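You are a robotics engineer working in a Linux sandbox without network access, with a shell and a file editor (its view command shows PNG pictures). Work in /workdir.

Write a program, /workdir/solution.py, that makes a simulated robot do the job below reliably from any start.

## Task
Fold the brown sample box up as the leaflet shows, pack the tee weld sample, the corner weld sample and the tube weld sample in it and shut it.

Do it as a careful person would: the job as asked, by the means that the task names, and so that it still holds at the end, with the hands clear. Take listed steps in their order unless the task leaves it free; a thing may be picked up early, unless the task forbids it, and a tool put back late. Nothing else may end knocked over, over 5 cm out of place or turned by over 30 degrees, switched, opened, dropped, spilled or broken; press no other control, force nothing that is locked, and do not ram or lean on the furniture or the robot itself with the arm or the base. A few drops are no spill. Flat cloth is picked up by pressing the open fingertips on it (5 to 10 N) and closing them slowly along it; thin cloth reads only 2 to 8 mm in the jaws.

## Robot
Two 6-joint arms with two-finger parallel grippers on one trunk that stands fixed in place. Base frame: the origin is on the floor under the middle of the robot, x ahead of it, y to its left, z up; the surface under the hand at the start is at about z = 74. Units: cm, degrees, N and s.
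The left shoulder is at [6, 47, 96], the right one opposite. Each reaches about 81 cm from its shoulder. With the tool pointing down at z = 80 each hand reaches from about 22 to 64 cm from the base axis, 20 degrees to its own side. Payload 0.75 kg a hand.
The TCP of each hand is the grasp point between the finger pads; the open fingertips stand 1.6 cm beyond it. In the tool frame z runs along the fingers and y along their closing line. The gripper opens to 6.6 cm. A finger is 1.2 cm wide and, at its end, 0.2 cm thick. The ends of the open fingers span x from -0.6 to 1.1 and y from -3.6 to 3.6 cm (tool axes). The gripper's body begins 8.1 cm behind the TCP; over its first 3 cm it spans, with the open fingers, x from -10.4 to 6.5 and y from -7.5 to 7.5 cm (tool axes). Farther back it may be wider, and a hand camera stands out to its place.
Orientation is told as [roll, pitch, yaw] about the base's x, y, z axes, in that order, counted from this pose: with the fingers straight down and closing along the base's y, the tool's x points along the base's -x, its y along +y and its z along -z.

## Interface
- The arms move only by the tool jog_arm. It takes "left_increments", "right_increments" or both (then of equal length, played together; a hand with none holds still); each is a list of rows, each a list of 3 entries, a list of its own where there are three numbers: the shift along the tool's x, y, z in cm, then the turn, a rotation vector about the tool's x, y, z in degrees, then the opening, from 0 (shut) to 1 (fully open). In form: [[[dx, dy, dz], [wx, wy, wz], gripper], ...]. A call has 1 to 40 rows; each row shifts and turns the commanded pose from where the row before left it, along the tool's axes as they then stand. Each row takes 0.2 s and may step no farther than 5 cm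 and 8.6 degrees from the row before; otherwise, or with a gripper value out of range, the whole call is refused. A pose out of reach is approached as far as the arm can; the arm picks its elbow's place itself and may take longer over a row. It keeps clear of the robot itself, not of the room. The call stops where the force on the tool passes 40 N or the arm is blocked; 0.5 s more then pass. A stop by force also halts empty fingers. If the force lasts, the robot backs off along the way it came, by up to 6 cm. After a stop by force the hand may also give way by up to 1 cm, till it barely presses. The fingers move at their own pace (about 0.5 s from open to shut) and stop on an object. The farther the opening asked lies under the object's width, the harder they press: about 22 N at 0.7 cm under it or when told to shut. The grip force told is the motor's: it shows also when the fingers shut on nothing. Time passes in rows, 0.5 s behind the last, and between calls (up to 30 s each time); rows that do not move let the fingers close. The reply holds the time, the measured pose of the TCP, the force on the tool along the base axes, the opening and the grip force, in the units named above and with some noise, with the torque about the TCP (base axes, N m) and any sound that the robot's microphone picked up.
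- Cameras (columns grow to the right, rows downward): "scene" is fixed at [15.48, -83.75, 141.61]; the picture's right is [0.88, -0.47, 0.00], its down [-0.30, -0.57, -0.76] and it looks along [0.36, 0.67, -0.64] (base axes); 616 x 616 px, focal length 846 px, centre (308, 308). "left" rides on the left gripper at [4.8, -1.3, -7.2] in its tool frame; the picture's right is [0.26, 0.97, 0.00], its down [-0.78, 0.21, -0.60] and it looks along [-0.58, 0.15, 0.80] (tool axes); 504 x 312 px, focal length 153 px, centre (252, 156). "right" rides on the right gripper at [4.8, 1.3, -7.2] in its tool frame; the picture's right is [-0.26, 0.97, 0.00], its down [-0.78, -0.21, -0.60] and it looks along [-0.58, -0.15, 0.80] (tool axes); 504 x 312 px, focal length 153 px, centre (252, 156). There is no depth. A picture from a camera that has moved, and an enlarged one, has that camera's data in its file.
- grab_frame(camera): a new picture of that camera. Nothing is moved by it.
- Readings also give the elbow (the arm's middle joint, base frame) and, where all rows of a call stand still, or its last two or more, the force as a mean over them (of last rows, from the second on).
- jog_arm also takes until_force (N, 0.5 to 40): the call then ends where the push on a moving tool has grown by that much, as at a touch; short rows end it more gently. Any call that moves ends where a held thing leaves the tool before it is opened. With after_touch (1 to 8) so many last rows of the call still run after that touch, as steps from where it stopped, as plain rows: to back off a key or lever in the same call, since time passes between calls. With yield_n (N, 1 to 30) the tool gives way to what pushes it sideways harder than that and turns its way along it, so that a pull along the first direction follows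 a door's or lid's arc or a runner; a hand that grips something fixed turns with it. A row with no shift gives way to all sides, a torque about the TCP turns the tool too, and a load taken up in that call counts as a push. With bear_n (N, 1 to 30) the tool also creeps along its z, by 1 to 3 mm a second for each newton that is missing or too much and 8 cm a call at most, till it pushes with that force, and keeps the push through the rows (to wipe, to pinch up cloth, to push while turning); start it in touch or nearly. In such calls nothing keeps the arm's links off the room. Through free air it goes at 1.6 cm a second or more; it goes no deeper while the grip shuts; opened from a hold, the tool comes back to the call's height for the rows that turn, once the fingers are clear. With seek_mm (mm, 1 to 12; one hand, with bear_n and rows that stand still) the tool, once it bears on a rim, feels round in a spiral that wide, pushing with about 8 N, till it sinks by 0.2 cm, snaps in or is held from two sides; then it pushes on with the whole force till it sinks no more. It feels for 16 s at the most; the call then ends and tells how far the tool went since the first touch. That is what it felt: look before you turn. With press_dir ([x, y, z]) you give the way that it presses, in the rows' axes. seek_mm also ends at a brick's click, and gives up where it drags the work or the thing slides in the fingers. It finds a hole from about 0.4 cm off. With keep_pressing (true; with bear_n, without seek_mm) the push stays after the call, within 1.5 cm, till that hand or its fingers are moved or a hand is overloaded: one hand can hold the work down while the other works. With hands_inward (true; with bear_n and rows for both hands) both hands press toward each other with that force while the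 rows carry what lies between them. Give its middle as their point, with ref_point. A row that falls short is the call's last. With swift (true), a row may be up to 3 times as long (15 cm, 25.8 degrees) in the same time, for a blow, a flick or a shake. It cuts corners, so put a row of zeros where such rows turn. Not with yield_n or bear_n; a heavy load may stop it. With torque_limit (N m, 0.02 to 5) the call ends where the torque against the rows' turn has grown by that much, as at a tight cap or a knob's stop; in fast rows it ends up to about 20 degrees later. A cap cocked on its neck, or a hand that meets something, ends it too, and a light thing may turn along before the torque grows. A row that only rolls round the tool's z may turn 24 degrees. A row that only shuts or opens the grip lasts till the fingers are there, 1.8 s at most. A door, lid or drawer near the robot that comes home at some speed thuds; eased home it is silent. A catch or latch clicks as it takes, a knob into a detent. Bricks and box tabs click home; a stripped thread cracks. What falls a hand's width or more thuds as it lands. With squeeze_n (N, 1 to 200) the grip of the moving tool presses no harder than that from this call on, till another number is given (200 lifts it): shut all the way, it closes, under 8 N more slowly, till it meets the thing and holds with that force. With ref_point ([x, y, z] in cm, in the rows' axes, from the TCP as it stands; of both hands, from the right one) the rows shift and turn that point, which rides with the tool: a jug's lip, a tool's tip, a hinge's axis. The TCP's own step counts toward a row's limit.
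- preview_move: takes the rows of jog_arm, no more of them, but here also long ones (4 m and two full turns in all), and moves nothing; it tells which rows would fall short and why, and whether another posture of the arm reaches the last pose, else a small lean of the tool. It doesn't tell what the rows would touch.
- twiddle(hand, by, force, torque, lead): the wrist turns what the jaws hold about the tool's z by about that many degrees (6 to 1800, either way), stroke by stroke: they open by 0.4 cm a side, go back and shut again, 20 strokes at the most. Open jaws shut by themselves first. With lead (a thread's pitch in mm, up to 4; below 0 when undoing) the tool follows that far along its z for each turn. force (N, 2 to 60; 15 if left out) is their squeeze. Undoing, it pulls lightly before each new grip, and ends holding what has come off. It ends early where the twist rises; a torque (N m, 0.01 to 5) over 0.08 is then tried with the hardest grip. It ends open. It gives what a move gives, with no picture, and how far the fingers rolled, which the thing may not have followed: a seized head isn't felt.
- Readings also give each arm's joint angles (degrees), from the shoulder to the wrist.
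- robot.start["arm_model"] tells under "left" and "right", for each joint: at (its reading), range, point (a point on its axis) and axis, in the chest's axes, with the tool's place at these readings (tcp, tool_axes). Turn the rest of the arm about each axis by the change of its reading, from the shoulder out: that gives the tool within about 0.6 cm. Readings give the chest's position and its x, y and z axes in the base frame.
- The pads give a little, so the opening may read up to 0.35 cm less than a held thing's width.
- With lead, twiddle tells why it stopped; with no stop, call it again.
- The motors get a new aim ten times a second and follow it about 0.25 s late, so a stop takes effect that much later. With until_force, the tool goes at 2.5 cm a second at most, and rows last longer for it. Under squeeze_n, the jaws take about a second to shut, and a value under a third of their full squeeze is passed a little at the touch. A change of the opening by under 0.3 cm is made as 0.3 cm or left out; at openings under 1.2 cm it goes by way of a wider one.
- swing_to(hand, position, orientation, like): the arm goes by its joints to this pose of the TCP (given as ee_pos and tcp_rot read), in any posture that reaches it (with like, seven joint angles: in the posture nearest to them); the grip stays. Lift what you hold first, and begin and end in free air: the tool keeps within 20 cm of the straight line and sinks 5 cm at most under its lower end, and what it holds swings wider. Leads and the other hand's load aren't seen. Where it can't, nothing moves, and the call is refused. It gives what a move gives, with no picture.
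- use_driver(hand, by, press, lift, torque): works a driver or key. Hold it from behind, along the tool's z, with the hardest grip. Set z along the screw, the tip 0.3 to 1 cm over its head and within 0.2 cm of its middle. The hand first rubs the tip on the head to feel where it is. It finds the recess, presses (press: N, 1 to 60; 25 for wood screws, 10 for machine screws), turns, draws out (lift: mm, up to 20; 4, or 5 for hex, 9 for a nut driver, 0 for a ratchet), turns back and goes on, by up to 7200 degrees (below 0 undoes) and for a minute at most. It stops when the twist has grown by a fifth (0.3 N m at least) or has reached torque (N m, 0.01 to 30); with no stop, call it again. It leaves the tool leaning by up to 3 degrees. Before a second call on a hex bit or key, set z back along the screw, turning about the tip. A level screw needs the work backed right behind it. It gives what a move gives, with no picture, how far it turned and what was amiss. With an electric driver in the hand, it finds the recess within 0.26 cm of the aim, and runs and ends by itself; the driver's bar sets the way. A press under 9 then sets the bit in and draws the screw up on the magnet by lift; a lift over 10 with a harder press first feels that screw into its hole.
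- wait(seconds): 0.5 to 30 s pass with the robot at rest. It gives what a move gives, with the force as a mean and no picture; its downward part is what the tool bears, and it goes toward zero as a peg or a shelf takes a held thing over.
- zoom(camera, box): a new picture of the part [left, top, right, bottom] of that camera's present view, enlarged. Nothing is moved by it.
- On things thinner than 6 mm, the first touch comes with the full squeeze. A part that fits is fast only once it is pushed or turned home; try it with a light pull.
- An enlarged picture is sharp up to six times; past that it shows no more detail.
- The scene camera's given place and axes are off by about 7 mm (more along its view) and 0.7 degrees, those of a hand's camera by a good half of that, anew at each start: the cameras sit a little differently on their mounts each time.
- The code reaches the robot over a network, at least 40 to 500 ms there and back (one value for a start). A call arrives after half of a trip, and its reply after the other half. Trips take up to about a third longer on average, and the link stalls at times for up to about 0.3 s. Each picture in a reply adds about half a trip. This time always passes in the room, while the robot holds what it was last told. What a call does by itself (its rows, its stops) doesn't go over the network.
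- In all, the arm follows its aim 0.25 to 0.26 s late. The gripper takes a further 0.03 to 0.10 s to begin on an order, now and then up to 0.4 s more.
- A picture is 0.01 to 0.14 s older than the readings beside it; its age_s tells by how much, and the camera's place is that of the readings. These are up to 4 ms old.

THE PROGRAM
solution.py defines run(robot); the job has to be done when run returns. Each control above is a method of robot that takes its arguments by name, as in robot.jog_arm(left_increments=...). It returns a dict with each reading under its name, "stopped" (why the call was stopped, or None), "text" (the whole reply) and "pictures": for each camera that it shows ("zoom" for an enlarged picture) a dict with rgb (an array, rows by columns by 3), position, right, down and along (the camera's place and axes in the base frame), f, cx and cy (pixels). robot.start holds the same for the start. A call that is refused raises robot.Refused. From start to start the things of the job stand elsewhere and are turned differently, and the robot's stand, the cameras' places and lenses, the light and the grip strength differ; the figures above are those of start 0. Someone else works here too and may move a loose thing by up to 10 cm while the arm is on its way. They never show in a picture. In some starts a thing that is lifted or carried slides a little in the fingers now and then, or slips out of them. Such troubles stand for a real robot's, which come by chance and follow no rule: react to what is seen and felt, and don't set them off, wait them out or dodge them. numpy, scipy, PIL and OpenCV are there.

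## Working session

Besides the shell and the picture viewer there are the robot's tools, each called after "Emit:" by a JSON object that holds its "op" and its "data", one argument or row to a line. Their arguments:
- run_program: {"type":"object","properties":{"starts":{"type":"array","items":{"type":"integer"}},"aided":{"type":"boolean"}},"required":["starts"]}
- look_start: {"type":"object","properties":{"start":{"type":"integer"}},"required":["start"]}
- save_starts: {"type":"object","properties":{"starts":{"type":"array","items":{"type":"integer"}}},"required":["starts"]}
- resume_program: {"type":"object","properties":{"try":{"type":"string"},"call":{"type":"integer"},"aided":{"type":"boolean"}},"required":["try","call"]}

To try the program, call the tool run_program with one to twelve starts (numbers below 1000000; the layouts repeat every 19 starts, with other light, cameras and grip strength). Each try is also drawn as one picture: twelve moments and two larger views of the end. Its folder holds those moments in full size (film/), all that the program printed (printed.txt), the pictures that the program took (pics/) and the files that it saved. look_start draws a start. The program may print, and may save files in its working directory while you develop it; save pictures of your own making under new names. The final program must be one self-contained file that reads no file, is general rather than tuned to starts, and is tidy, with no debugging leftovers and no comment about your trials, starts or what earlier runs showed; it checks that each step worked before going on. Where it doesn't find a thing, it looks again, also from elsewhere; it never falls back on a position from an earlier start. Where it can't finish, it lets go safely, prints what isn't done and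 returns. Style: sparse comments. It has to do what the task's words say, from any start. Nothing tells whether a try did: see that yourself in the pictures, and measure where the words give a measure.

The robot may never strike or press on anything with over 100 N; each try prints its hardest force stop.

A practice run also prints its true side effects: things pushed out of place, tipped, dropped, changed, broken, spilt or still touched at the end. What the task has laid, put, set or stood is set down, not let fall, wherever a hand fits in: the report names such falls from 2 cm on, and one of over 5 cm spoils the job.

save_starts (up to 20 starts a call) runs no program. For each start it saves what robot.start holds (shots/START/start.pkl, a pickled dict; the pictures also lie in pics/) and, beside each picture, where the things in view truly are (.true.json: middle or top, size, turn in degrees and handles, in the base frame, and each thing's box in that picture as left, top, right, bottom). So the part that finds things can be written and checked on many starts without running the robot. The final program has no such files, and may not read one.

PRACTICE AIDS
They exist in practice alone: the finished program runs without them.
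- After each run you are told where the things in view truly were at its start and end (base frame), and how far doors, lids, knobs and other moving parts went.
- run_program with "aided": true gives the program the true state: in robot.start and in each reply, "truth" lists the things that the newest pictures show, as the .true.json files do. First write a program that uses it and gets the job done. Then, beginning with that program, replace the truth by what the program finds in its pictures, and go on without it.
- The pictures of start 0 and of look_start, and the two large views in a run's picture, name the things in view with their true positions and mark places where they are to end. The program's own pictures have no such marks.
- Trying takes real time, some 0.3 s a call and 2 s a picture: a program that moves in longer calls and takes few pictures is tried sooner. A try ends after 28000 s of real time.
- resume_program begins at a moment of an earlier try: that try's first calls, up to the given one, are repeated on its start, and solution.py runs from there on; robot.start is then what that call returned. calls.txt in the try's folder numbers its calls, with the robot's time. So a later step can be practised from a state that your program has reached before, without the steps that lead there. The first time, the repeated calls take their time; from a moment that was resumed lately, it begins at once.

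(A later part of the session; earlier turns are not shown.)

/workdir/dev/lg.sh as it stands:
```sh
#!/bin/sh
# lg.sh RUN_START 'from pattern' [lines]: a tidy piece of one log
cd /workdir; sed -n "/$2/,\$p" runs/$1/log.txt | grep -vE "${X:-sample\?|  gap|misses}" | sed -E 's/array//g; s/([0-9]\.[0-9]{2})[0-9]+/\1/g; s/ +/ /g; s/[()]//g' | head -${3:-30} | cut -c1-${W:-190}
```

```bash
cd /workdir && cat src/e_job.py
```

```text
# ---------------------------------------------------------------- moving about and looking

OTHER = {'left': 'right', 'right': 'left'}
NO_PUSH = (0, 0, 0)


def tool(facing, lean=0., towards=0.):
    """Fingers down with the hand's camera on the side `facing`, the hand then leant over `towards`; both are bearings."""
    return turn(vec(-sin(towards), cos(towards), 0) * lean) @ rz(facing + 180) @ DOWN


def lowest(R):
    """How far a corner of the shut fingertips hangs below their middle."""
    return 0.5 * abs(R[2, 0]) + 0.2 * abs(R[2, 1])


def apart(a, b):
    """The least gap between two sets of balls, over any leading axes."""
    far = (a[..., :3]**2).sum(-1)[..., None] + (b[..., :3]**2).sum(-1)[..., None, :] - 2 * a[..., :3] @ b[..., :3].swapaxes(-1, -2)
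    return (np.sqrt(np.maximum(far, 0)) - a[..., 3:] - b[..., None, :, 3]).min((-1, -2), initial=99)


def in_step(free):
    """The quickest way through a table of which steps of two routes may be held at once, or None."""
    ways = {(0, 0): [(0, 0)]}
    for i, j in np.argwhere(free):
        before = [ways[k] for k in ((i - 1, j - 1), (i - 1, j), (i, j - 1)) if k in ways]
        if before:
            ways[i, j] = min(before, key=len) + [(i, j)]
    return ways.get((free.shape[0] - 1, free.shape[1] - 1))


def any_angle(name, low, high):
    return [{name: a} for a in range(low, high + 1, 8)]


class Ways:
    """All kinds of a hand's way through waypoints (p, R, opening, push) in the box's axes, and what each kind costs."""

    def __init__(self, way, cost, *choices, check=slice(None)):
        self.way, self.kinds = way, list(product(*choices))
        self.cost = np.array([cost(*kind) for kind in self.kinds], float)
        ways = [way(*kind)[check] for kind in self.kinds]
        self.p, self.R, self.grip, self.push = (np.array([[point[i] for point in way] for way in ways], float) for i in range(4))


def tip_holds(spots, away):
    """The shut fingertips press the card on the table."""
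    def way(spot, lean, towards, facing):
        R = tool(away + towards + facing, lean, away + towards)
        return [(vec(*spot, 2 * HALF_CARD + lowest(R) + z), R, 0, -force * UP) for z, force in ((5, 0), (1, 0), (0, 0), (0, 16))]

    return Ways(way, lambda spot, lean, towards, facing: 0.005 * lean - 0.3 * cos(facing),
                spots, (12, 26, 40), range(-90, 91, 30), range(0, 360, 45), check=slice(-1, None))


def watch_way(side, distance, facing, lean):
    return [(MIDDLE + bearing(side) * distance + UP * 16, tool(side + facing, lean, side), 1, NO_PUSH)]


WATCHES = Ways(watch_way, lambda side, distance, facing, lean: distance / 16 - lean / 60 + 0.3 * (facing == 0),
               range(0, 360, 30), (15, 22, 29, 38), (0, 70, -70), (0, 18))


class Bench:
    def __init__(self, robot):
        self.robot, self.rig, self.rng = robot, Rig(robot), np.random.default_rng(0)
        self.box = self.anchor = self.holding = self.scene = None
        self.leaflet, self.table, self.sightings, self.surveyed = np.zeros((0, 4)), None, [], []
        self.samples, self.places, self.doubts, self.locked, self.whim = {}, {}, [], [], 0

    def inland(self, points):
        """How far points lie within the table's edges."""
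        return -(points[..., :2] @ self.table[:, :2].T + self.table[:, 2]).max(-1)

    def room(self, bodies):
        """Clearance of an arm from the table, the robot's stand and the leaflet."""
        (x, y, z, radius), foot = np.moveaxis(bodies, -1, 0), self.rig['left'].shoulder
        stand = np.hypot(np.maximum(x - 17.5, 0), np.maximum(z - 83.5, 0)) - radius
        post = np.hypot(np.hypot(x - foot[0], np.abs(y) - foot[1]), np.maximum(z - foot[2] - 2, 0)) - 10.5 - radius
        return np.min([stand.min((-1, -2)), post[..., :len(HAND_BALLS)].min((-1, -2)), (z - radius)[..., 0, 6:].min(-1) - TABLE,
                       apart(bodies[..., 0, :, :], self.leaflet)], 0)

    def card_balls(self, box=None, above=-1):
        points = (box or self.box).spots() if self.box else np.zeros((0, 3))
        return np.c_[points, np.full(len(points), 0.3)][points[:, 2] > TABLE + above]

    def postures(self, hand, ways):
        """The kinds of a way that a hand can take, the arm's balls along each, and the margin that each leaves."""
        arm, B = self.rig[hand], self.box.axes
        q = arm.solve(self.box.world(ways.p), B @ ways.R)
        ease = arm.ease(q).min(1) * (np.abs(np.diff(q, axis=1)) < 120).all((1, 2))
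        kinds = np.flatnonzero(ease > 0)
        q, push = q[kinds], ways.push[kinds] @ B.T
        bodies, ease = arm.bodies(q, ways.grip[kinds], push), np.minimum(ease[kinds], arm.ease(arm.commanded(q, push)).min(1) + 2)
        backing = np.where(push[..., 2] < -5, self.inland(self.box.world(ways.p[kinds])) - 1, 99)
        margins = np.min([ease / 4, self.room(bodies).min(1), backing.min(1)], 0)
        return kinds[margins > 0], bodies[margins > 0], margins[margins > 0]

    def share(self, ways, holds=None, touching=False):
        """The margin, the working hand, the kind of its way and that of the other hand's hold, at their best; or None."""
        best, choice = -np.inf, None
        for hand in HANDS:
            kinds, swept, margins = self.postures(hand, ways)
            costs = ways.cost[kinds] - 0.1 * np.minimum(margins, 6) + self.whim * self.rng.random(len(kinds))
            margins, spots, rooms, prices = np.minimum(margins, 3), [0], np.array([3]), 0
            if holds and len(kinds):
                spots, held, rooms = self.postures(OTHER[hand], holds)
                held, prices = held[:, -1], holds.cost[spots] + self.whim * self.rng.random(len(spots))
                if not touching:
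                    rooms = np.min([rooms, apart(held[:, 0], self.card_balls(above=1)) + 1.5, apart(held[:, 0], self.card_balls(above=6)) + 0.7], 0)
                if self.holding and self.holding[0] != hand:
                    p, R = self.holding[1][-1][:2]
                    prices = prices - ((length(holds.p[spots, -1] - p) < 0.01) & (np.abs(holds.R[spots, -1] - R).max((1, 2)) < 0.01))
            for i in np.argsort(costs - margins)[:10 * bool(len(spots))]:
                least = np.minimum(rooms, margins[i])
                if holds and (least - prices).max() - costs[i] > best:
                    least = np.minimum(least, apart(held, np.concatenate(swept[i], 1)).min(1))
                scores = np.where(least > 0, least - prices - costs[i], -np.inf)
                k = scores.argmax()
                if scores[k] > best:
                    best, choice = scores[k], (least[k], hand, ways.kinds[kinds[i]], holds and holds.kinds[spots[k]])
        return choice

    def agree(self, *plan):
        choice = self.share(*plan)
        if not choice:
            raise Cramped(*plan)
        note('share', choice)
        return choice[1:]

    def route(self, arm, p, R, rise, back):
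        """Joint angles along a way that goes up and out to the arm's own side, across by the joints, and back down."""
        def leg(p, R, near):
            top = vec(*p[:2], max(p[2], TABLE + rise))
            return [arm.ik(point, R, near) for point in [p] + [top] * int(top[2] > p[2]) + [top + vec(0, arm.side * back, 0)] * (back > 0)]

        knots = leg(*arm.goal, arm.q + arm.offset) + leg(p, R, arm.solve(p, R))[::-1]
        if any(q is None for q in knots):
            return None
        route = knots[:1]
        for a, b in zip(knots, knots[1:]):
            P, Q = arm.fk(np.linspace(a, b, 5))
            n = max(length(np.diff(P, axis=0)).max(), length(turn_of(Q[:-1].swapaxes(1, 2) @ Q[1:])).max() / 3.5)
            route += list(np.linspace(a, b, int(np.ceil(n)) + 1)[1:])
        return np.array(route)

    def routes(self, hand, goal, card):
        """A hand's routes that keep clear of the room and the card, with the arm's balls along them."""
        arm, found = self.rig[hand], []
        if goal is None:
            return [([None], arm.bodies(arm.q + arm.offset, arm.grip, arm.push)[None])]
        for back in (0, 7, 15):
            clear = []
            for rise in (0, 7, 10, 14, 19, 25):
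                route = self.route(arm, *goal[:2], rise, back) if len(clear) < 2 else None
                if route is not None:
                    balls = arm.bodies(route, max(arm.grip, goal[2]))
                    gaps = np.c_[self.room(balls) - 1, apart(balls[:, 0], card) - 1, balls[:, 0, 0, 2] - TABLE - 5, arm.ease(route) / 4 - 1]
                    if (gaps > np.minimum(np.minimum(gaps[0], gaps[-1]), 0.5) - 0.4).all():
                        clear.append((route, balls))
            found += clear
        return found

    def travel(self, **goals):
        """Takes hands through free air to (p, R, opening), given in the base frame."""
        card, best = self.card_balls(), None
        pairs = product(*[self.routes(h, goals.get(h), card) for h in HANDS])
        for (left, a), (right, b) in sorted(pairs, key=lambda pair: max(len(route) for route, _ in pair)):
            if best is None or max(len(left), len(right)) < len(best):
                gaps = apart(a[:, None], b).min(-1)
                steps = in_step(gaps > min(2.5, gaps[0, 0] - 0.3, gaps[-1, -1] - 0.3))
                if steps and (best is None or len(steps) < len(best)):
                    best = [{'left': left[i], 'right': right[j]} for i, j in steps]
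        if best is None:
            raise Trouble('there is no free way for the hands')
        self.rig.play({h: [(*self.rig[h].fk(step[h]), goals[h][2], np.zeros(3)) for step in best[1:] or best] for h in goals}, free=True, swift=True)

    def aside(self, hand):
        side = self.rig[hand].side
        return vec(28, 32 * side, TABLE + 20), tool(80 * side), 1

    def reach(self, **goals):
        """Like travel, but where no way is free the hands draw back first."""
        try:
            self.travel(**goals)
        except Trouble as trouble:
            if 'free way' not in str(trouble):
                raise
            self.travel(**{h: self.aside(h) for h in goals})
            self.travel(**goals)

    def hover(self, **goals):
        self.reach(**{h: (self.box.world(p), self.box.axes @ R, grip) for h, (p, R, grip, *_) in goals.items()})

    def go(self, step=1.5, spin=6., free=False, rest=0, gently=False, **ways):
        """Moves hands through waypoints (p, R, opening, push) given in the box's axes; None keeps a value."""
        B = self.box.axes
        maps = (self.box.world, lambda R: B @ R, float, lambda f: B @ vec(*f))
        ways = {h: [[None if v is None else f(v) for v, f in zip(point, maps)] for point in (way if isinstance(way, list) else [way])]
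                for h, way in ways.items()}
        self.rig.move(ways, step, spin, free, rest, gently=gently)
        if self.anchor:  # the card goes along with the fingertip that holds it down
            hand, before = self.anchor
            self.anchor = (hand, self.rig[hand].pose()[0])
            self.box = Box(self.box.place + (self.anchor[1] - before) * [1, 1, 0], self.box.angles)

    def tip(self, hand):
        return self.box.local(self.rig[hand].pose()[0])

    def view(self, camera):
        arm = self.rig.arms.get(camera)
        view = View(self.robot.grab_frame(camera=camera)['pictures'][camera], arm)
        view.eye, view.axes = view.pose(arm.mount, arm.offset) if arm else self.scene or view.given
        return view

    def relook(self, hoped=()):
        """Finds the box afresh, with those angles that the step in hand has left in doubt. Gives how far off it was."""
        views, expected = [self.view(camera) for camera in (*HANDS, 'scene')], self.box.bent(dict(hoped))
        doubted = {name for options in self.doubts for option in options for name in option}
        for wide in (False, True):
            box = search_box(views, expected) if wide else expected
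            for reaches in ((14, 8), (6, 3, 2)):
                for options in self.doubts:
                    box = likeliest(views, [box] + [box.bent(option) for option in options])
                loose = {k: 8 if k in doubted else 2 for k in CREASES if (box.angles[k] or k in doubted) and k not in self.locked}
                box, matched, missed = place_box(views, box, loose, reaches=reaches)
            looked(self, views, box, matched, missed, wide)
            if matched > 50 and missed < 0.4 * matched:
                self.box, self.doubts = box, []
                return box.off(expected.place)
        raise Trouble('the box is not to be seen as it should be')

    def let_go(self):
        if self.holding:
            hand, hold = self.holding
            shift = (self.tip(hand) - hold[-1][0]) * [1, 1, 0]
            self.anchor = self.holding = None
            self.go(**{hand: [(p + shift, *rest) for p, *rest in hold[-2::-1]]})

    def set_up(self, ways, holds=WATCHES):
        """Shares out a step, brings one hand to its start and the other to hold or watch, and looks again."""
        hand, kind, grip = self.agree(ways, holds)
        other, start, hold = OTHER[hand], ways.way(*kind)[0], holds.way(*grip)
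        if self.holding and self.holding[0] == other and all(map(np.allclose, self.holding[1][-1], hold[-1])):
            try:
                self.hover(**{hand: start})
            except Trouble:
                self.let_go()
        else:
            self.let_go()
        if not self.holding:
            self.hover(**{hand: start, other: hold[0]})
        if self.relook() > 2:
            raise Trouble('the box has moved')
        if len(hold) > 1 and not self.holding:
            self.go(**{other: hold[1]}, free=True)
            self.anchor, self.holding = (other, self.rig[other].pose()[0]), (other, hold)
            self.go(**{other: hold[2:]}, step=0.5)
        return hand, *kind

    def withdraw(self):
        """Eases off, lets go of whatever the jaws hold and takes the hands up and away."""
        self.anchor = self.holding = self.rig.carrying = None
        for h, arm in self.rig.arms.items():
            p, R = arm.pose()
            if p[2] < TABLE + 15:
                grip = min(1, arm.gap / SPAN + 0.3) if arm.grip < 0.1 and arm.gap > 0.12 else arm.grip
                try:
                    self.rig.move({h: [(p, R, None, np.zeros(3)), (None, None, grip), (), (p - 3 * R[:, 2],), (p - 3 * R[:, 2] + 4 * UP,)]})
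                except Trouble:
                    continue
        self.travel(**{h: self.aside(h) for h in HANDS})
        if self.rig.adrift:
            self.rig.restate()

    def recover(self):
        """Draws back after trouble and finds the box again; if that fails it stays in doubt."""
        self.doubts = self.doubts or [[]]
        for step in (self.withdraw, self.relook):
            try:
                step()
            except Trouble as trouble:
                note('TROUBLE in recovery', trouble)
                continue


class Surveyor(Bench):
    def sight(self, view, box):
        """Corrects a view's pose by the flat blank. Gives how surely, or None if the blank isn't where it should be."""
        pose = (view.eye, view.axes)
        _, cover, matched, missed = place_camera(view, box)
        if matched > 50 and missed < 0.12 * matched:
            return cover
        view.eye, view.axes = pose

    def find_blank(self, views):
        best = (100, None)
        for box in blank_guesses(views):
            score = 0
            for view in views:
                pose = (view.eye, view.axes)
                _, _, matched, missed = place_camera(view, box)
                view.eye, view.axes = pose
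                score += max(matched - 2 * missed, 0)
            best = max(best, (score, box), key=lambda b: b[0])
        return best[1]

    def find_things(self):
        """Finds the flat blank and the leaflet, from other places too if need be."""
        views = [View(self.robot.start['pictures'][camera], self.rig.arms.get(camera)) for camera in ('scene', *HANDS)]
        for x, y, facing in ((28, 32, 80), (28, 14, 0), (30, 36, 150), (28, 32, 80)):
            self.box = self.find_blank(views)
            if self.box:
                for view in views:
                    self.sight(view, self.box)
                self.leaflet = find_leaflet(views)
                if len(self.leaflet):
                    return
            self.travel(**{h: (vec(x, y * arm.side, TABLE + 27), tool(facing * arm.side), 1) for h, arm in self.rig.arms.items()})
            views = [self.view(camera) for camera in ('scene', *HANDS)]
        if not self.box:
            raise Trouble('could not find the blank')

    def outlooks(self, hand, count):
        """Postures from which a hand's camera sees much of the blank, unlike each other and in a short round."""
        arm, draw = self.rig[hand], partial(self.rng.uniform, size=1500)
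        R = np.array(list(map(tool, draw(-110, 110) + 90 * arm.side, draw(0, 35), draw(0, 360))))
        p = self.box.world(MIDDLE) + np.outer(draw(8, 18), UP) + rz(90 * arm.side + draw(-70, 70))[..., 0] * draw(0, 28)[:, None]
        q = arm.solve(p, R)
        fit = np.flatnonzero((arm.ease(q) > 10) & (self.room(arm.bodies(np.nan_to_num(q), 1)) > 3))
        if len(fit) < count:
            raise Trouble('the %s hand cannot look at the blank' % hand)
        rim = self.box.world(np.concatenate([panel.corners for panel in PANELS.values()]))
        d = (rim - (p + R @ arm.camera[0])[:, None]) @ R @ arm.camera[1]
        u, v = np.moveaxis(d[..., :2] / np.maximum(d[..., 2:], 0.1), -1, 0)
        seen = (np.abs(u) < 1.55) & (v > -0.97) & ((v < -0.3) | (np.abs(u) < 0.3) & (v < 0.5))
        fit = sorted(fit, key=lambda i: -(seen[i] / np.maximum(length(d[i]), 22)).sum())[:max(len(fit) // 4, count)]
        chosen = fit[:1]
        while len(chosen) < count:
            chosen.append(max(fit, key=lambda i: length((q[chosen] - q[i]) * [2, 2, 2, 1, 1, 0.5]).min()))
        return [(p[i], R[i], 1) for i in sorted(chosen, key=lambda i: q[i, 5], reverse=bool(q[chosen, 5].mean() < arm.q[5]))]

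    def survey(self, count):
        """Looks at the flat blank from several sides, which also tells how the arms and cameras truly sit."""
        before, sightings = self.view('scene'), []
        for h in HANDS:
            for i, goal in enumerate(self.outlooks(h, count)):
                self.reach(**{h: goal}, **({} if i else {OTHER[h]: self.aside(OTHER[h])}))
                view = self.view(h)
                sightings.append((view, self.sight(view, self.box), len(self.surveyed)))
        self.travel(**{h: self.aside(h) for h in HANDS})
        after = self.view('scene')
        changed = (before.kind * after.kind < 0).sum() / max(after.card.sum(), 1)
        sightings = [s for s in sightings if s[1] is not None]
        note('survey', len(sightings), changed)
        if changed > 0.02 or any(sum(s[0].arm.name == h for s in sightings) < count / 2 for h in HANDS):
            return None
        self.sightings += sightings
        self.surveyed = calibrate(self.rig.arms, self.sightings, self.surveyed + [self.box])
        self.box, views = self.surveyed[-1], [view for view, _, _ in sightings]
        for arm in self.rig.arms.values():
            arm.goal = arm.pose()
        for view in views:
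            view.eye, view.axes = view.pose(view.arm.mount, view.arm.offset)
        place_camera(after, self.box, 1.2, 1.2)
        self.scene = (after.eye, after.axes)
        return views + [after] + [self.view(h) for h in HANDS]

    def take_stock(self, count):
        for _ in range(4):
            try:
                views = self.survey(count)
                if views:
                    return views
            except Trouble as trouble:
                note('TROUBLE survey', trouble)
                self.recover()
                self.doubts = []
            self.box = self.find_blank([self.view(camera) for camera in ('scene', *HANDS)]) or self.box
        raise Trouble('could not get a steady look at the blank')

    def spot_samples(self, views, near=None):
        """Notes the samples that the views show on the table, or near a place."""
        allowed = (self.inland(GRID) > 0) & (length(GRID[..., :2]) < 80) & (gap_to(self.leaflet, GRID) > 5)
        found = find_samples(views, self.box, allowed & (near is None or length(GRID[..., :2] - near[:2]) < 16), self.samples)
        for name, place in found.items():
            for other, old in list(self.samples.items()):
                if other not in found and length(old[:2] - place[:2]) < 2.5:
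                    self.samples[other] = self.samples.get(name)
            self.samples = {k: v for k, v in self.samples.items() if v is not None}
        self.samples.update(found)
        spotted(self, views, found)
        return found
```

```bash
cd /workdir && for s in 24 36 37; do echo "== $s"; W=200 dev/lg.sh 090_start$s 'CHECKPOINT raised' 16; done; echo == 26;  W=200 dev/lg.sh 090_start26 'CHECKPOINT fold_sides' 50
```

```text
== 24
CHECKPOINT raised #272 t=461 real 406
STEP lock the front wall 0
share 1.40, 'right', Plane-2.0, 1, -20,, 2, 4, 40, 30, 315
 look #276 t=466 388/4 ls=87/83 rs=87/82 lfe=96/94 rfe=96/94 lbe=100/102 rbe=89/92 fw=44/46 wt=7/9 iw=8/1 [ 44. 1.2 -40.7] err[-0. -0.2 0.3]
 snap #279 t=475 over ls=87/73 rs=87/74 lfe=96/131 rfe=96/136 lbe=100/102 rbe=89/92 fw=44/99 wt=7/47 iw=8/12 [ 44. 1.3 -40.7] err[ 0. -0.2 0.3]
 STOP 280 stopped in row 9 right hand: the force on the tool passed its limit at 40 N the readings are from after the stop; th
TROUBLE lock the front wall a hand was stopped: stopped in row 9 right hand: the force on the tool passed its limit at 40 N the readings are from after the stop; the commanded pose is now the measured
 snap #281 t=478 ls=87/73 rs=87/74 lfe=96/135 rfe=96/138 lbe=100/102 rbe=89/92 fw=44/100 wt=7/55 iw=8/15 [ 44. 1.3 -40.7] err[-0.1 -0.3 0.3]
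 look #287 t=486 212/193 ls=86/73 rs=83 lfe=96/95 rfe=96/94 lbe=100/102 rbe=89 fw=81/57 wt=1/29 iw=17/4 [ 47.3 3.5 -39.4] err[-0.6 -1.5 1.6]
 look #287 t=486 WIDE 564/4 ls=86/73 rs=85 lfe=96/95 rfe=96/94 lbe=100/102 rbe=89 fw=55/57 wt=38/29 iw=-4/4 [ 48.1 4.8 -40.6] err[ 0.2 -0.2 0.4]
drag {'left': [ 0., 12.]} [ 45.79 2.92 -41.28]
 look #291 t=495 485/5 ls=76/73 rs=81/73 lfe=96/95 rfe=96/94 lbe=100/102 rbe=90/92 fw=56 wt=38 iw=-3 [ 48. 4.9 -40.6] err[ 0.1 -0.1 0.4]
 look #301 t=508 575/3 ls=75/73 rs=76/73 lfe=96/94 rfe=96 lbe=99/102 rbe=91/92 fw=55 wt=37 iw=-3/4 [ 47. 3.7 -40.1] err[ 0.1 -0.1 -0.1]
drag {'left': [ 0., 12.]} [ 45.23 2.33 -41.03]
 look #305 t=511 563/4 ls=75/73 rs=74/73 lfe=96/94 rfe=96/94 lbe=99/102 rbe=92/92 fw=55 wt=36 iw=-1 [ 47. 3.7 -40. ] err[ 0.1 -0.1 -0. ]
 look #315 t=524 603/3 ls=75/73 rs=73/73 lfe=95/94 rfe=96/94 lbe=98/102 rbe=93/92 fw=55 wt=35 [ 46.1 2.9 -39.4] err[ 0. -0.2 0.6]
== 36
CHECKPOINT raised #259 t=393 real 363
STEP lock the front wall 0
share 0.34, 'right', Plane2.0, -1, -10,, 2, 4, 40, 30, 315
 look #263 t=396 315/29 ls=87/84 rs=91/83 lfe=96/101 rfe=88/95 lbe=96/97 rbe=100/94 fw=41/45 wt=12/10 iw=7/2 [ 44.6 2.3 -42. ] err[-0. -1. -1.]
 snap #266 t=404 over ls=87/77 rs=91/80 lfe=96/111 rfe=88/118 lbe=96/97 rbe=100/94 fw=41/94 wt=12/54 iw=7/12 [ 44.6 2.3 -42. ] err[-0. -1. -1.]
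 snap #268 t=407 down 3.35 ls=87/82 rs=91/82 lfe=96/113 rfe=88/112 lbe=96/97 rbe=100/94 fw=41/93 wt=12/54 iw=7/40 [ 44.6 2.4 -42. ] err[ 0. -1. -1.]
TROUBLE lock the front wall the inner wall does not go down
 snap #269 t=407 ls=87/83 rs=91/83 lfe=96/113 rfe=88/112 lbe=96/97 rbe=100/94 fw=41/93 wt=12/54 iw=7/41 [ 44.6 2.4 -42. ] err[ 0. -1. -1.]
 STOP 272 stopped in row 2 right hand: the force on the tool passed its limit at 40 N the readings are from after the stop; th
TROUBLE in recovery a hand was stopped: stopped in row 2 right hand: the force on the tool passed its limit at 40 N the readings are from after the stop; the commanded pose is now the measured one
 look #275 t=415 78/364 ls=88/86 rs=93/86 lfe=96/100 rfe=88/95 lbe=96/97 rbe=100/94 fw=99/52 wt=14/29 iw=13/25 [ 45.3 2.5 -38.5] err[-2.3 -4.2 -1.5]
 look #275 t=415 WIDE 316/105 ls=88/86 rs=93/86 lfe=96/100 rfe=88/95 lbe=96/97 rbe=100/94 fw=66/52 wt=33/29 iw=9/25 [ 47.8 5.6 -37.7] err[ 0.2 -1.1 -0.7]
drag {'left': [0., 3.]} [ 43.73 0.81 -37.66]
 look #279 t=424 475/3 ls=89/86 rs=93/86 lfe=96/100 rfe=88/95 lbe=96/97 rbe=100/94 fw=51/52 wt=37/29 iw=15/25 [ 47.7 5.6 -38. ] err[ 0.1 -1.1 -1. ]
 look #289 t=437 527/8 ls=89/86 rs=94/86 lfe=96/100 rfe=87/94 lbe=96/97 rbe=101/94 fw=48/50 wt=35/29 iw=18/25 [ 45. 2.1 -38. ] err[-0. -1. -1.]
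drag {'left': [ 6., 17.], 'right': [-6., 3.]} [ 43.5 1. -42. ]
== 37
CHECKPOINT raised #258 t=385 real 376
STEP lock the front wall 0
share 0.02, 'right', Plane2.0, 1, -20,, -2, 4, 26, 60, 0
 look #263 t=390 421/11 ls=88/82 rs=85/82 lfe=89/91 rfe=96/98 lbe=95/94 rbe=92/91 fw=46/46 wt=10/12 iw=4/1 [ 45.8 5.8 -75.9] err[-0.5 -0.2 0.1]
 snap #268 t=401 over ls=88/73 rs=85/77 lfe=89/118 rfe=96/126 lbe=95/94 rbe=92/91 fw=46/96 wt=10/51 iw=4/12 [ 46.1 6. -75.9] err[-0.2 -0.2 0.1]
 snap #270 t=404 down 3.79 ls=88/77 rs=85/76 lfe=89/123 rfe=96/127 lbe=95/94 rbe=92/91 fw=46/96 wt=10/48 iw=4/33 [ 46.8 7. -75.9] err[-0.1 -0.1 -0.9]
TROUBLE lock the front wall the inner wall does not go down
 snap #271 t=404 ls=88/77 rs=85/76 lfe=89/123 rfe=96/127 lbe=95/94 rbe=92/91 fw=46/96 wt=10/48 iw=4/33 [ 46.8 7. -75.9] err[-0.1 -0.1 -0.9]
 look #277 t=413 620/11 ls=82/78 rs=85 lfe=89/91 rfe=96/98 lbe=95/94 rbe=93 fw=56/54 wt=21/25 iw=19/17 [ 51.2 8.4 -69.5] err[-0.5 -0.2 0.5]
drag {'left': [0., 3.]} [ 45.23 4.52 -69.49]
 look #281 t=419 449/1 ls=80/78 rs=85/78 lfe=89/91 rfe=96/98 lbe=95/94 rbe=93/91 fw=56/54 wt=21/25 iw=19/17 [ 51.2 8.4 -69.7] err[-0.5 -0.2 0.3]
 look #291 t=431 520/3 ls=78/78 rs=84/78 lfe=89/91 rfe=96/97 lbe=94/94 rbe=93/91 fw=56/52 wt=20/25 iw=17/17 [ 46.3 5. -69. ] err[-0.5 -0.3 -0. ]
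drag {'left': [0., 3.]} [ 45.24 4.49 -69.03]
 look #295 t=433 488/2 ls=78/78 rs=84/78 lfe=89/91 rfe=96/97 lbe=94/94 rbe=93/91 fw=56/52 wt=20/25 iw=17/17 [ 46.3 5. -69. ] err[-0.5 -0.3 0. ]
 look #305 t=444 529/2 ls=79/78 rs=83/78 lfe=89/91 rfe=96/97 lbe=93/94 rbe=93/91 fw=57/51 wt=19/25 iw=16/17 [ 45.4 4.9 -69.2] err[-0.5 -0.2 -0.2]
drag {'left': [-0., 3.]} [ 45.24 4.5 -69.2 ]
== 26
CHECKPOINT fold_sides #218 t=321 real 320
STEP bring the box within reach 0
drag {'left': [-6., 17.], 'right': [ 0. , -7.6]} [ 40.5 -5. -48. ]
 look #223 t=327 267/4 ls=95/86 rs=86 lfe=96/98 rfe=95/94 lbe=85/100 rbe=114 [ 38.9 -6.8 -51.4] err[ 0.8 -0.3 -0.4]
 look #233 t=337 297/5 ls=95/86 rs=85/85 lfe=96/98 rfe=94/93 lbe=85/100 rbe=114 [ 40.6 -4.8 -49.5] err[ 0.8 -0.3 -0.5]
STEP raise the front wall 0
share 1.77, 'right', Plane2.0, -1, 0,, -5, 3, 12, 90, 135
 look #237 t=343 383/6 ls=90/86 rs=86/85 lfe=97/98 rfe=94/93 lbe=85/100 rbe=114/92 [ 40.6 -4.8 -49.2] err[ 0.8 -0.3 -0.2]
table -0.13 0.5 edge [ 8.29 -0.15]
 snap #245 t=358 lifted ls=90/87 rs=86/85 lfe=97/98 rfe=94/93 lbe=85/86 rbe=114/92 fw=0/38 wt=0/24 iw=0/10 [ 40.8 -4.2 -49.2] err[ 0.6 -0.3 -2.2]
 look #249 t=361 295/3 ls=93/87 rs=84 lfe=97/98 rfe=94/93 lbe=85/86 rbe=114/92 fw=16/14 wt=12/9 iw=-4/0 [ 41.1 -4.2 -47.3] err[ 0.9 -0.3 -0.3]
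 snap #252 t=368 peak ls=93/86 rs=84/84 lfe=97/107 rfe=94/104 lbe=85/86 rbe=114/92 fw=16/92 wt=12/25 iw=-4/8 [ 41.1 -4.1 -47.3] err[ 0.9 -0.2 -0.3]
 look #256 t=371 317/29 ls=92/86 rs=84 lfe=97/98 rfe=94/94 lbe=85/86 rbe=114/92 fw=14/45 wt=40/10 iw=22/2 [ 41.1 -4.1 -47.3] err[ 0.9 -0.2 -0.3]
STEP raise the front wall 1
share 1.89, 'right', Plane2.0, -1, 0,, -5, 3, 12, 90, 135
 look #260 t=373 279/29 ls=93/86 rs=83 lfe=97/98 rfe=94/94 lbe=86/86 rbe=114/92 fw=15/45 wt=39/10 iw=22/2 [ 41.1 -4.1 -47.3] err[ 0.9 -0.2 -0.3]
 snap #263 t=382 peak ls=93/86 rs=83/84 lfe=97/111 rfe=94/106 lbe=86/86 rbe=114/92 fw=15/92 wt=39/23 iw=22/7 [ 41.1 -4.1 -47.3] err[ 0.8 -0.2 -0.3]
 look #267 t=384 317/31 ls=92/86 rs=83 lfe=97/98 rfe=94/94 lbe=86/86 rbe=114/92 fw=16/48 wt=41/10 iw=23/2 [ 41.1 -4.1 -47.2] err[ 0.8 -0.2 -0.2]
STEP raise the front wall 2
share 1.91, 'right', Plane2.0, -1, 0,, -5, 3, 12, 90, 135
 look #271 t=386 273/32 ls=92/86 rs=84 lfe=97/98 rfe=94/94 lbe=86/86 rbe=114/92 fw=17/48 wt=41/10 iw=23/2 [ 41.1 -4.1 -47.2] err[ 0.8 -0.2 -1.2]
 snap #274 t=395 peak ls=92/86 rs=84/84 lfe=97/109 rfe=94/103 lbe=86/86 rbe=114/92 fw=17/92 wt=41/22 iw=23/7 [ 41.1 -4.1 -47.2] err[ 0.8 -0.2 -1.2]
 look #278 t=398 318/35 ls=91/86 rs=83 lfe=97/98 rfe=94/94 lbe=86/86 rbe=114/92 fw=15/50 wt=44/10 iw=26/2 [ 41.1 -4.1 -47.2] err[ 0.8 -0.2 -1.2]
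STEP raise the front wall 3
share 1.92, 'right', Plane2.0, -1, 0,, -5, 3, 12, 90, 135
 look #282 t=400 326/34 ls=91/86 rs=83 lfe=97/98 rfe=94/94 lbe=87/86 rbe=114/92 fw=17/50 wt=43/10 iw=25/2 [ 41.1 -4.1 -47. ] err[ 0.8 -0.2 -1. ]
 snap #285 t=408 peak ls=91/85 rs=83/83 lfe=97/117 rfe=94/106 lbe=87/86 rbe=114/92 fw=17/92 wt=43/24 iw=25/8 [ 41.1 -4.1 -47. ] err[ 0.8 -0.2 -1. ]
 look #289 t=411 312/38 ls=91/85 rs=83 lfe=97/98 rfe=94/94 lbe=87/86 rbe=114/92 fw=15/50 wt=44/10 iw=26/2 [ 41.2 -4.1 -47. ] err[ 0.9 -0.2 -1. ]
STEP raise the front wall 4
share 1.96, 'right', Plane2.0, -1, 0,, -5, 3, 12, 90, 135
 look #293 t=413 325/30 ls=91/85 rs=83 lfe=97/98 rfe=94/94 lbe=87/86 rbe=114/92 fw=19/50 wt=43/10 iw=23/2 [ 41.2 -4.1 -46.9] err[ 0.9 -0.2 -0.9]
 snap #296 t=421 peak ls=91/85 rs=83/83 lfe=97/117 rfe=94/106 lbe=87/86 rbe=114/92 fw=19/92 wt=43/24 iw=23/8 [ 41.2 -4.1 -46.9] err[ 0.9 -0.2 -0.9]
 look #300 t=424 349/42 ls=91/85 rs=82 lfe=97/98 rfe=94/94 lbe=87/86 rbe=114/92 fw=11/51 wt=46/10 iw=31/2 [ 41.2 -4.1 -47. ] err[ 0.9 -0.2 -1. ]
STEP raise the front wall 5
share 1.96, 'right', Plane2.0, -1, 0,, -5, 3, 12, 90, 135
 look #304 t=426 321/30 ls=90/85 rs=82 lfe=97/98 rfe=94/94 lbe=88/86 rbe=114/92 fw=24/51 wt=49/10 iw=29/2 [ 41.2 -4.1 -46.9] err[ 0.9 -0.2 -0.9]
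 snap #307 t=435 peak ls=90/83 rs=82/82 lfe=97/124 rfe=94/115 lbe=88/86 rbe=114/92 fw=24/93 wt=49/24 iw=29/8 [ 41.2 -4.1 -46.9] err[ 0.9 -0.2 -0.9]
 look #311 t=437 333/39 ls=89/83 rs=82 lfe=97/98 rfe=94/94 lbe=88/86 rbe=114/92 fw=13/51 wt=45/10 iw=30/2 [ 41.2 -4.2 -46.9] err[ 0.9 -0.3 -0.9]
GAVE UP could not raise the front wall
 snap #312 t=437 ls=89/83 rs=82 lfe=97/98 rfe=94/94 lbe=88/86 rbe=114/92 fw=13/51 wt=45/10 iw=30/2 [ 41.2 -4.2 -46.9] err[ 0.9 -0.3 -0.9]
```

```bash
cd /workdir && echo == 29; W=200 dev/lg.sh 090_start29 'CHECKPOINT prepare' 26; echo == 35;  W=200 dev/lg.sh 090_start35 'CHECKPOINT survey' 40
```

```text
== 29
CHECKPOINT prepare #81 t=134 real 192
STEP fold a side up 0
share 2.41, 'right', Plane9.15, -1, 20,, -3, 0, 40, -30, 45
 look #85 t=140 347/15 [ 34.9 12. -51.6] err[-0.1 0.3 0.4]
table 0.13 0.5 edge [4.17 0.13]
 snap #93 t=157 lifted rs=0/44 [ 34.7 12.3 -51.6] err[-0.2 0.4 0.4]
 look #97 t=158 268/12 rs=27/31 [ 34.8 12.3 -51.8] err[-0.1 0.4 0.2]
 snap #103 t=171 peak 148.6 12 rs=27/153 rfe=0/-52 rbe=0/-52 [ 34.8 12.3 -51.8] err[-0.1 0.3 0.2]
 look #109 t=191 349/11 rs=95/90 rfe=-31/-29 rbe=-29/-29 [ 35. 12.2 -50.9] err[0.1 0.2 1.1]
STEP fold a side up 0
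share 1.45, 'left', Plane-9.15, 1, 0,, 3, 0, 40, -30, 45
 look #114 t=197 346/8 rs=95/90 rfe=-33/-29 rbe=-31/-29 [ 34.9 12.4 -51.3] err[-0. 0.4 0.7]
 STOP 119 stopped in row 5 left hand: the force on the tool passed its limit at 47 N the readings are from after the stop; the
TROUBLE fold a side up a hand was stopped: stopped in row 5 left hand: the force on the tool passed its limit at 47 N the readings are from after the stop; the commanded pose is now the measured one
 snap #120 t=206 rs=95/90 rfe=-33/-29 rbe=-31/-29 [ 34.7 12. -51.3] err[-0.2 0.1 0.7]
 look #126 t=214 733/6 ls=1/0 rs=91/90 rfe=-31 rbe=-32 [ 34.9 12.1 -51. ] err[0. 0.2 1. ]
STEP fold a side up 1
share 1.55, 'left', Plane-9.15, 1, 0,, 3, 0, 40, -30, 45
 look #130 t=219 361/7 ls=1/0 rs=90/90 rfe=-32/-29 rbe=-32/-29 [ 34.8 12.1 -51. ] err[-0.1 0.2 1. ]
 STOP 135 stopped in row 4 left hand: the force on the tool passed its limit at 47 N the readings are from after the stop; the
TROUBLE fold a side up a hand was stopped: stopped in row 4 left hand: the force on the tool passed its limit at 47 N the readings are from after the stop; the commanded pose is now the measured one
 snap #136 t=228 ls=1/0 rs=90/90 rfe=-32/-29 rbe=-32/-29 [ 34.6 11.8 -51. ] err[-0.2 0.1 1. ]
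 look #142 t=236 726/11 ls=1/0 rs=89/90 rfe=-31 rbe=-31 [ 34.9 11.9 -50.7] err[-0. 0.2 0.3]
STEP fold a side up 2
share 2.22, 'left', Plane-9.15, 1, 20,, 6, 0, 40, -90, 90
 look #146 t=241 384/27 ls=2/0 rs=88/90 rfe=-30/-29 rbe=-30/-29 [ 34.9 11.9 -50.5] err[-0. 0.2 0.5]
== 35
CHECKPOINT survey #43 t=52 real 76
STEP put the tee sample aside 0
transfer tee 'left', -22.20, 23.05, -113.75, [], 0, -28, 0
 spotted #47 t=66 tee [ 59.6 14.9 154. ] err[0.3 0.8 2. ]
 spotted #56 t=81 tee [ 59.8 22.5 150. ] err[0.1 0.8 1. ]
STEP put the corner sample aside 0
transfer corner 'left', -21.43, -7.04, 88.24, [], 180, 0, 0
 spotted #60 t=87 corner [ 28.6 20.3 352. ] err[ 0. 0.5 359. ]
 spotted #69 t=102 corner [ 29.9 25.1 352. ] err[ -0.1 0.5 360. ]
STEP put the tube sample aside 0
 spotted #74 t=106 tee [ 59.7 22.4 150. ] err[0. 0.7 1. ] corner [ 30. 25.4 172. ] err[ 0. 0.8 180. ]
 spotted #79 t=115 tube [ 36.6 -28.1 80. ] err[0.4 0.4 2. ] corner [ 30.2 25.9 350. ] err[ 0.2 1.3 358. ] tee [ 59.8 23. 148. ] err[ 0.1 1.3 -1. ]
CHECKPOINT cleared #79 t=115 real 129
STEP bring the box within reach 0
drag {'left': [-6., 17.], 'right': [ 6., -3.]} [ 37.5 -5. -42. ]
 look #83 t=122 180/65 [ 34.8 2.8 -95.8] err[0.5 0.2 1.2]
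 look #93 t=135 233/72 [ 36. -3.6 -53.4] err[0.4 0.2 0.6]
drag {'left': [-6., 17.], 'right': [11., -0.]} [ 37.5 -5. -42. ]
 look #97 t=138 210/69 [ 36.2 -3.6 -53.4] err[0.6 0.2 0.6]
 look #107 t=148 262/86 [ 37.3 -5.1 -43.2] err[0.4 0.2 0.8]
survey 8 0.0
calibrated 24.92 of 210 [-0.16 -0.13 0.37 2.39 -0.14 5.95 -0.06 0.04 0.21 -0.25 0.32 -0.27 -0. -0.05 -0.01 1.25 -2.13 3.45 0.04 -0.11 0.22 -0.22 -0.46 0.35 0.01 0.07 -0.08 -0.04 0.28 -0.23]
CHECKPOINT prepare #128 t=171 real 181
STEP fold a side up 0
share 2.89, 'right', Plane9.15, -1, 10,, -6, 0, 40, -60, 315
 look #132 t=177 223/133 [ 37.5 -4.8 -43.1] err[0.6 0.5 0.9]
 look #132 t=177 WIDE 223/133 [ 37.5 -4.8 -43.1] err[0.6 0.5 0.9]
TROUBLE fold a side up the box is not to be seen as it should be
 snap #133 t=177 [ 37.3 -4.8 -43.4] err[0.4 0.5 0.6]
 look #139 t=186 373/135 [ 37.3 -4.8 -43.6] err[0.4 0.5 0.4]
STEP fold a side up 1
share 2.89, 'right', Plane9.15, -1, 10,, -6, 0, 40, -60, 315
 look #143 t=190 221/133 [ 37.5 -4.8 -43.1] err[0.6 0.5 0.9]
 look #143 t=190 WIDE 221/133 [ 37.5 -4.8 -43.1] err[0.6 0.5 0.9]
TROUBLE fold a side up the box is not to be seen as it should be
 snap #144 t=190 [ 37.3 -4.8 -43.6] err[0.4 0.5 0.4]
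 look #150 t=199 378/133 [ 37.3 -4.8 -43.7] err[0.4 0.5 0.3]
STEP fold a side up 2
share 2.61, 'right', Plane9.15, -1, 0,, -6, 0, 40, -60, 225
 look #154 t=204 149/133 [ 37.2 -4.9 -43.6] err[0.3 0.4 0.4]
```

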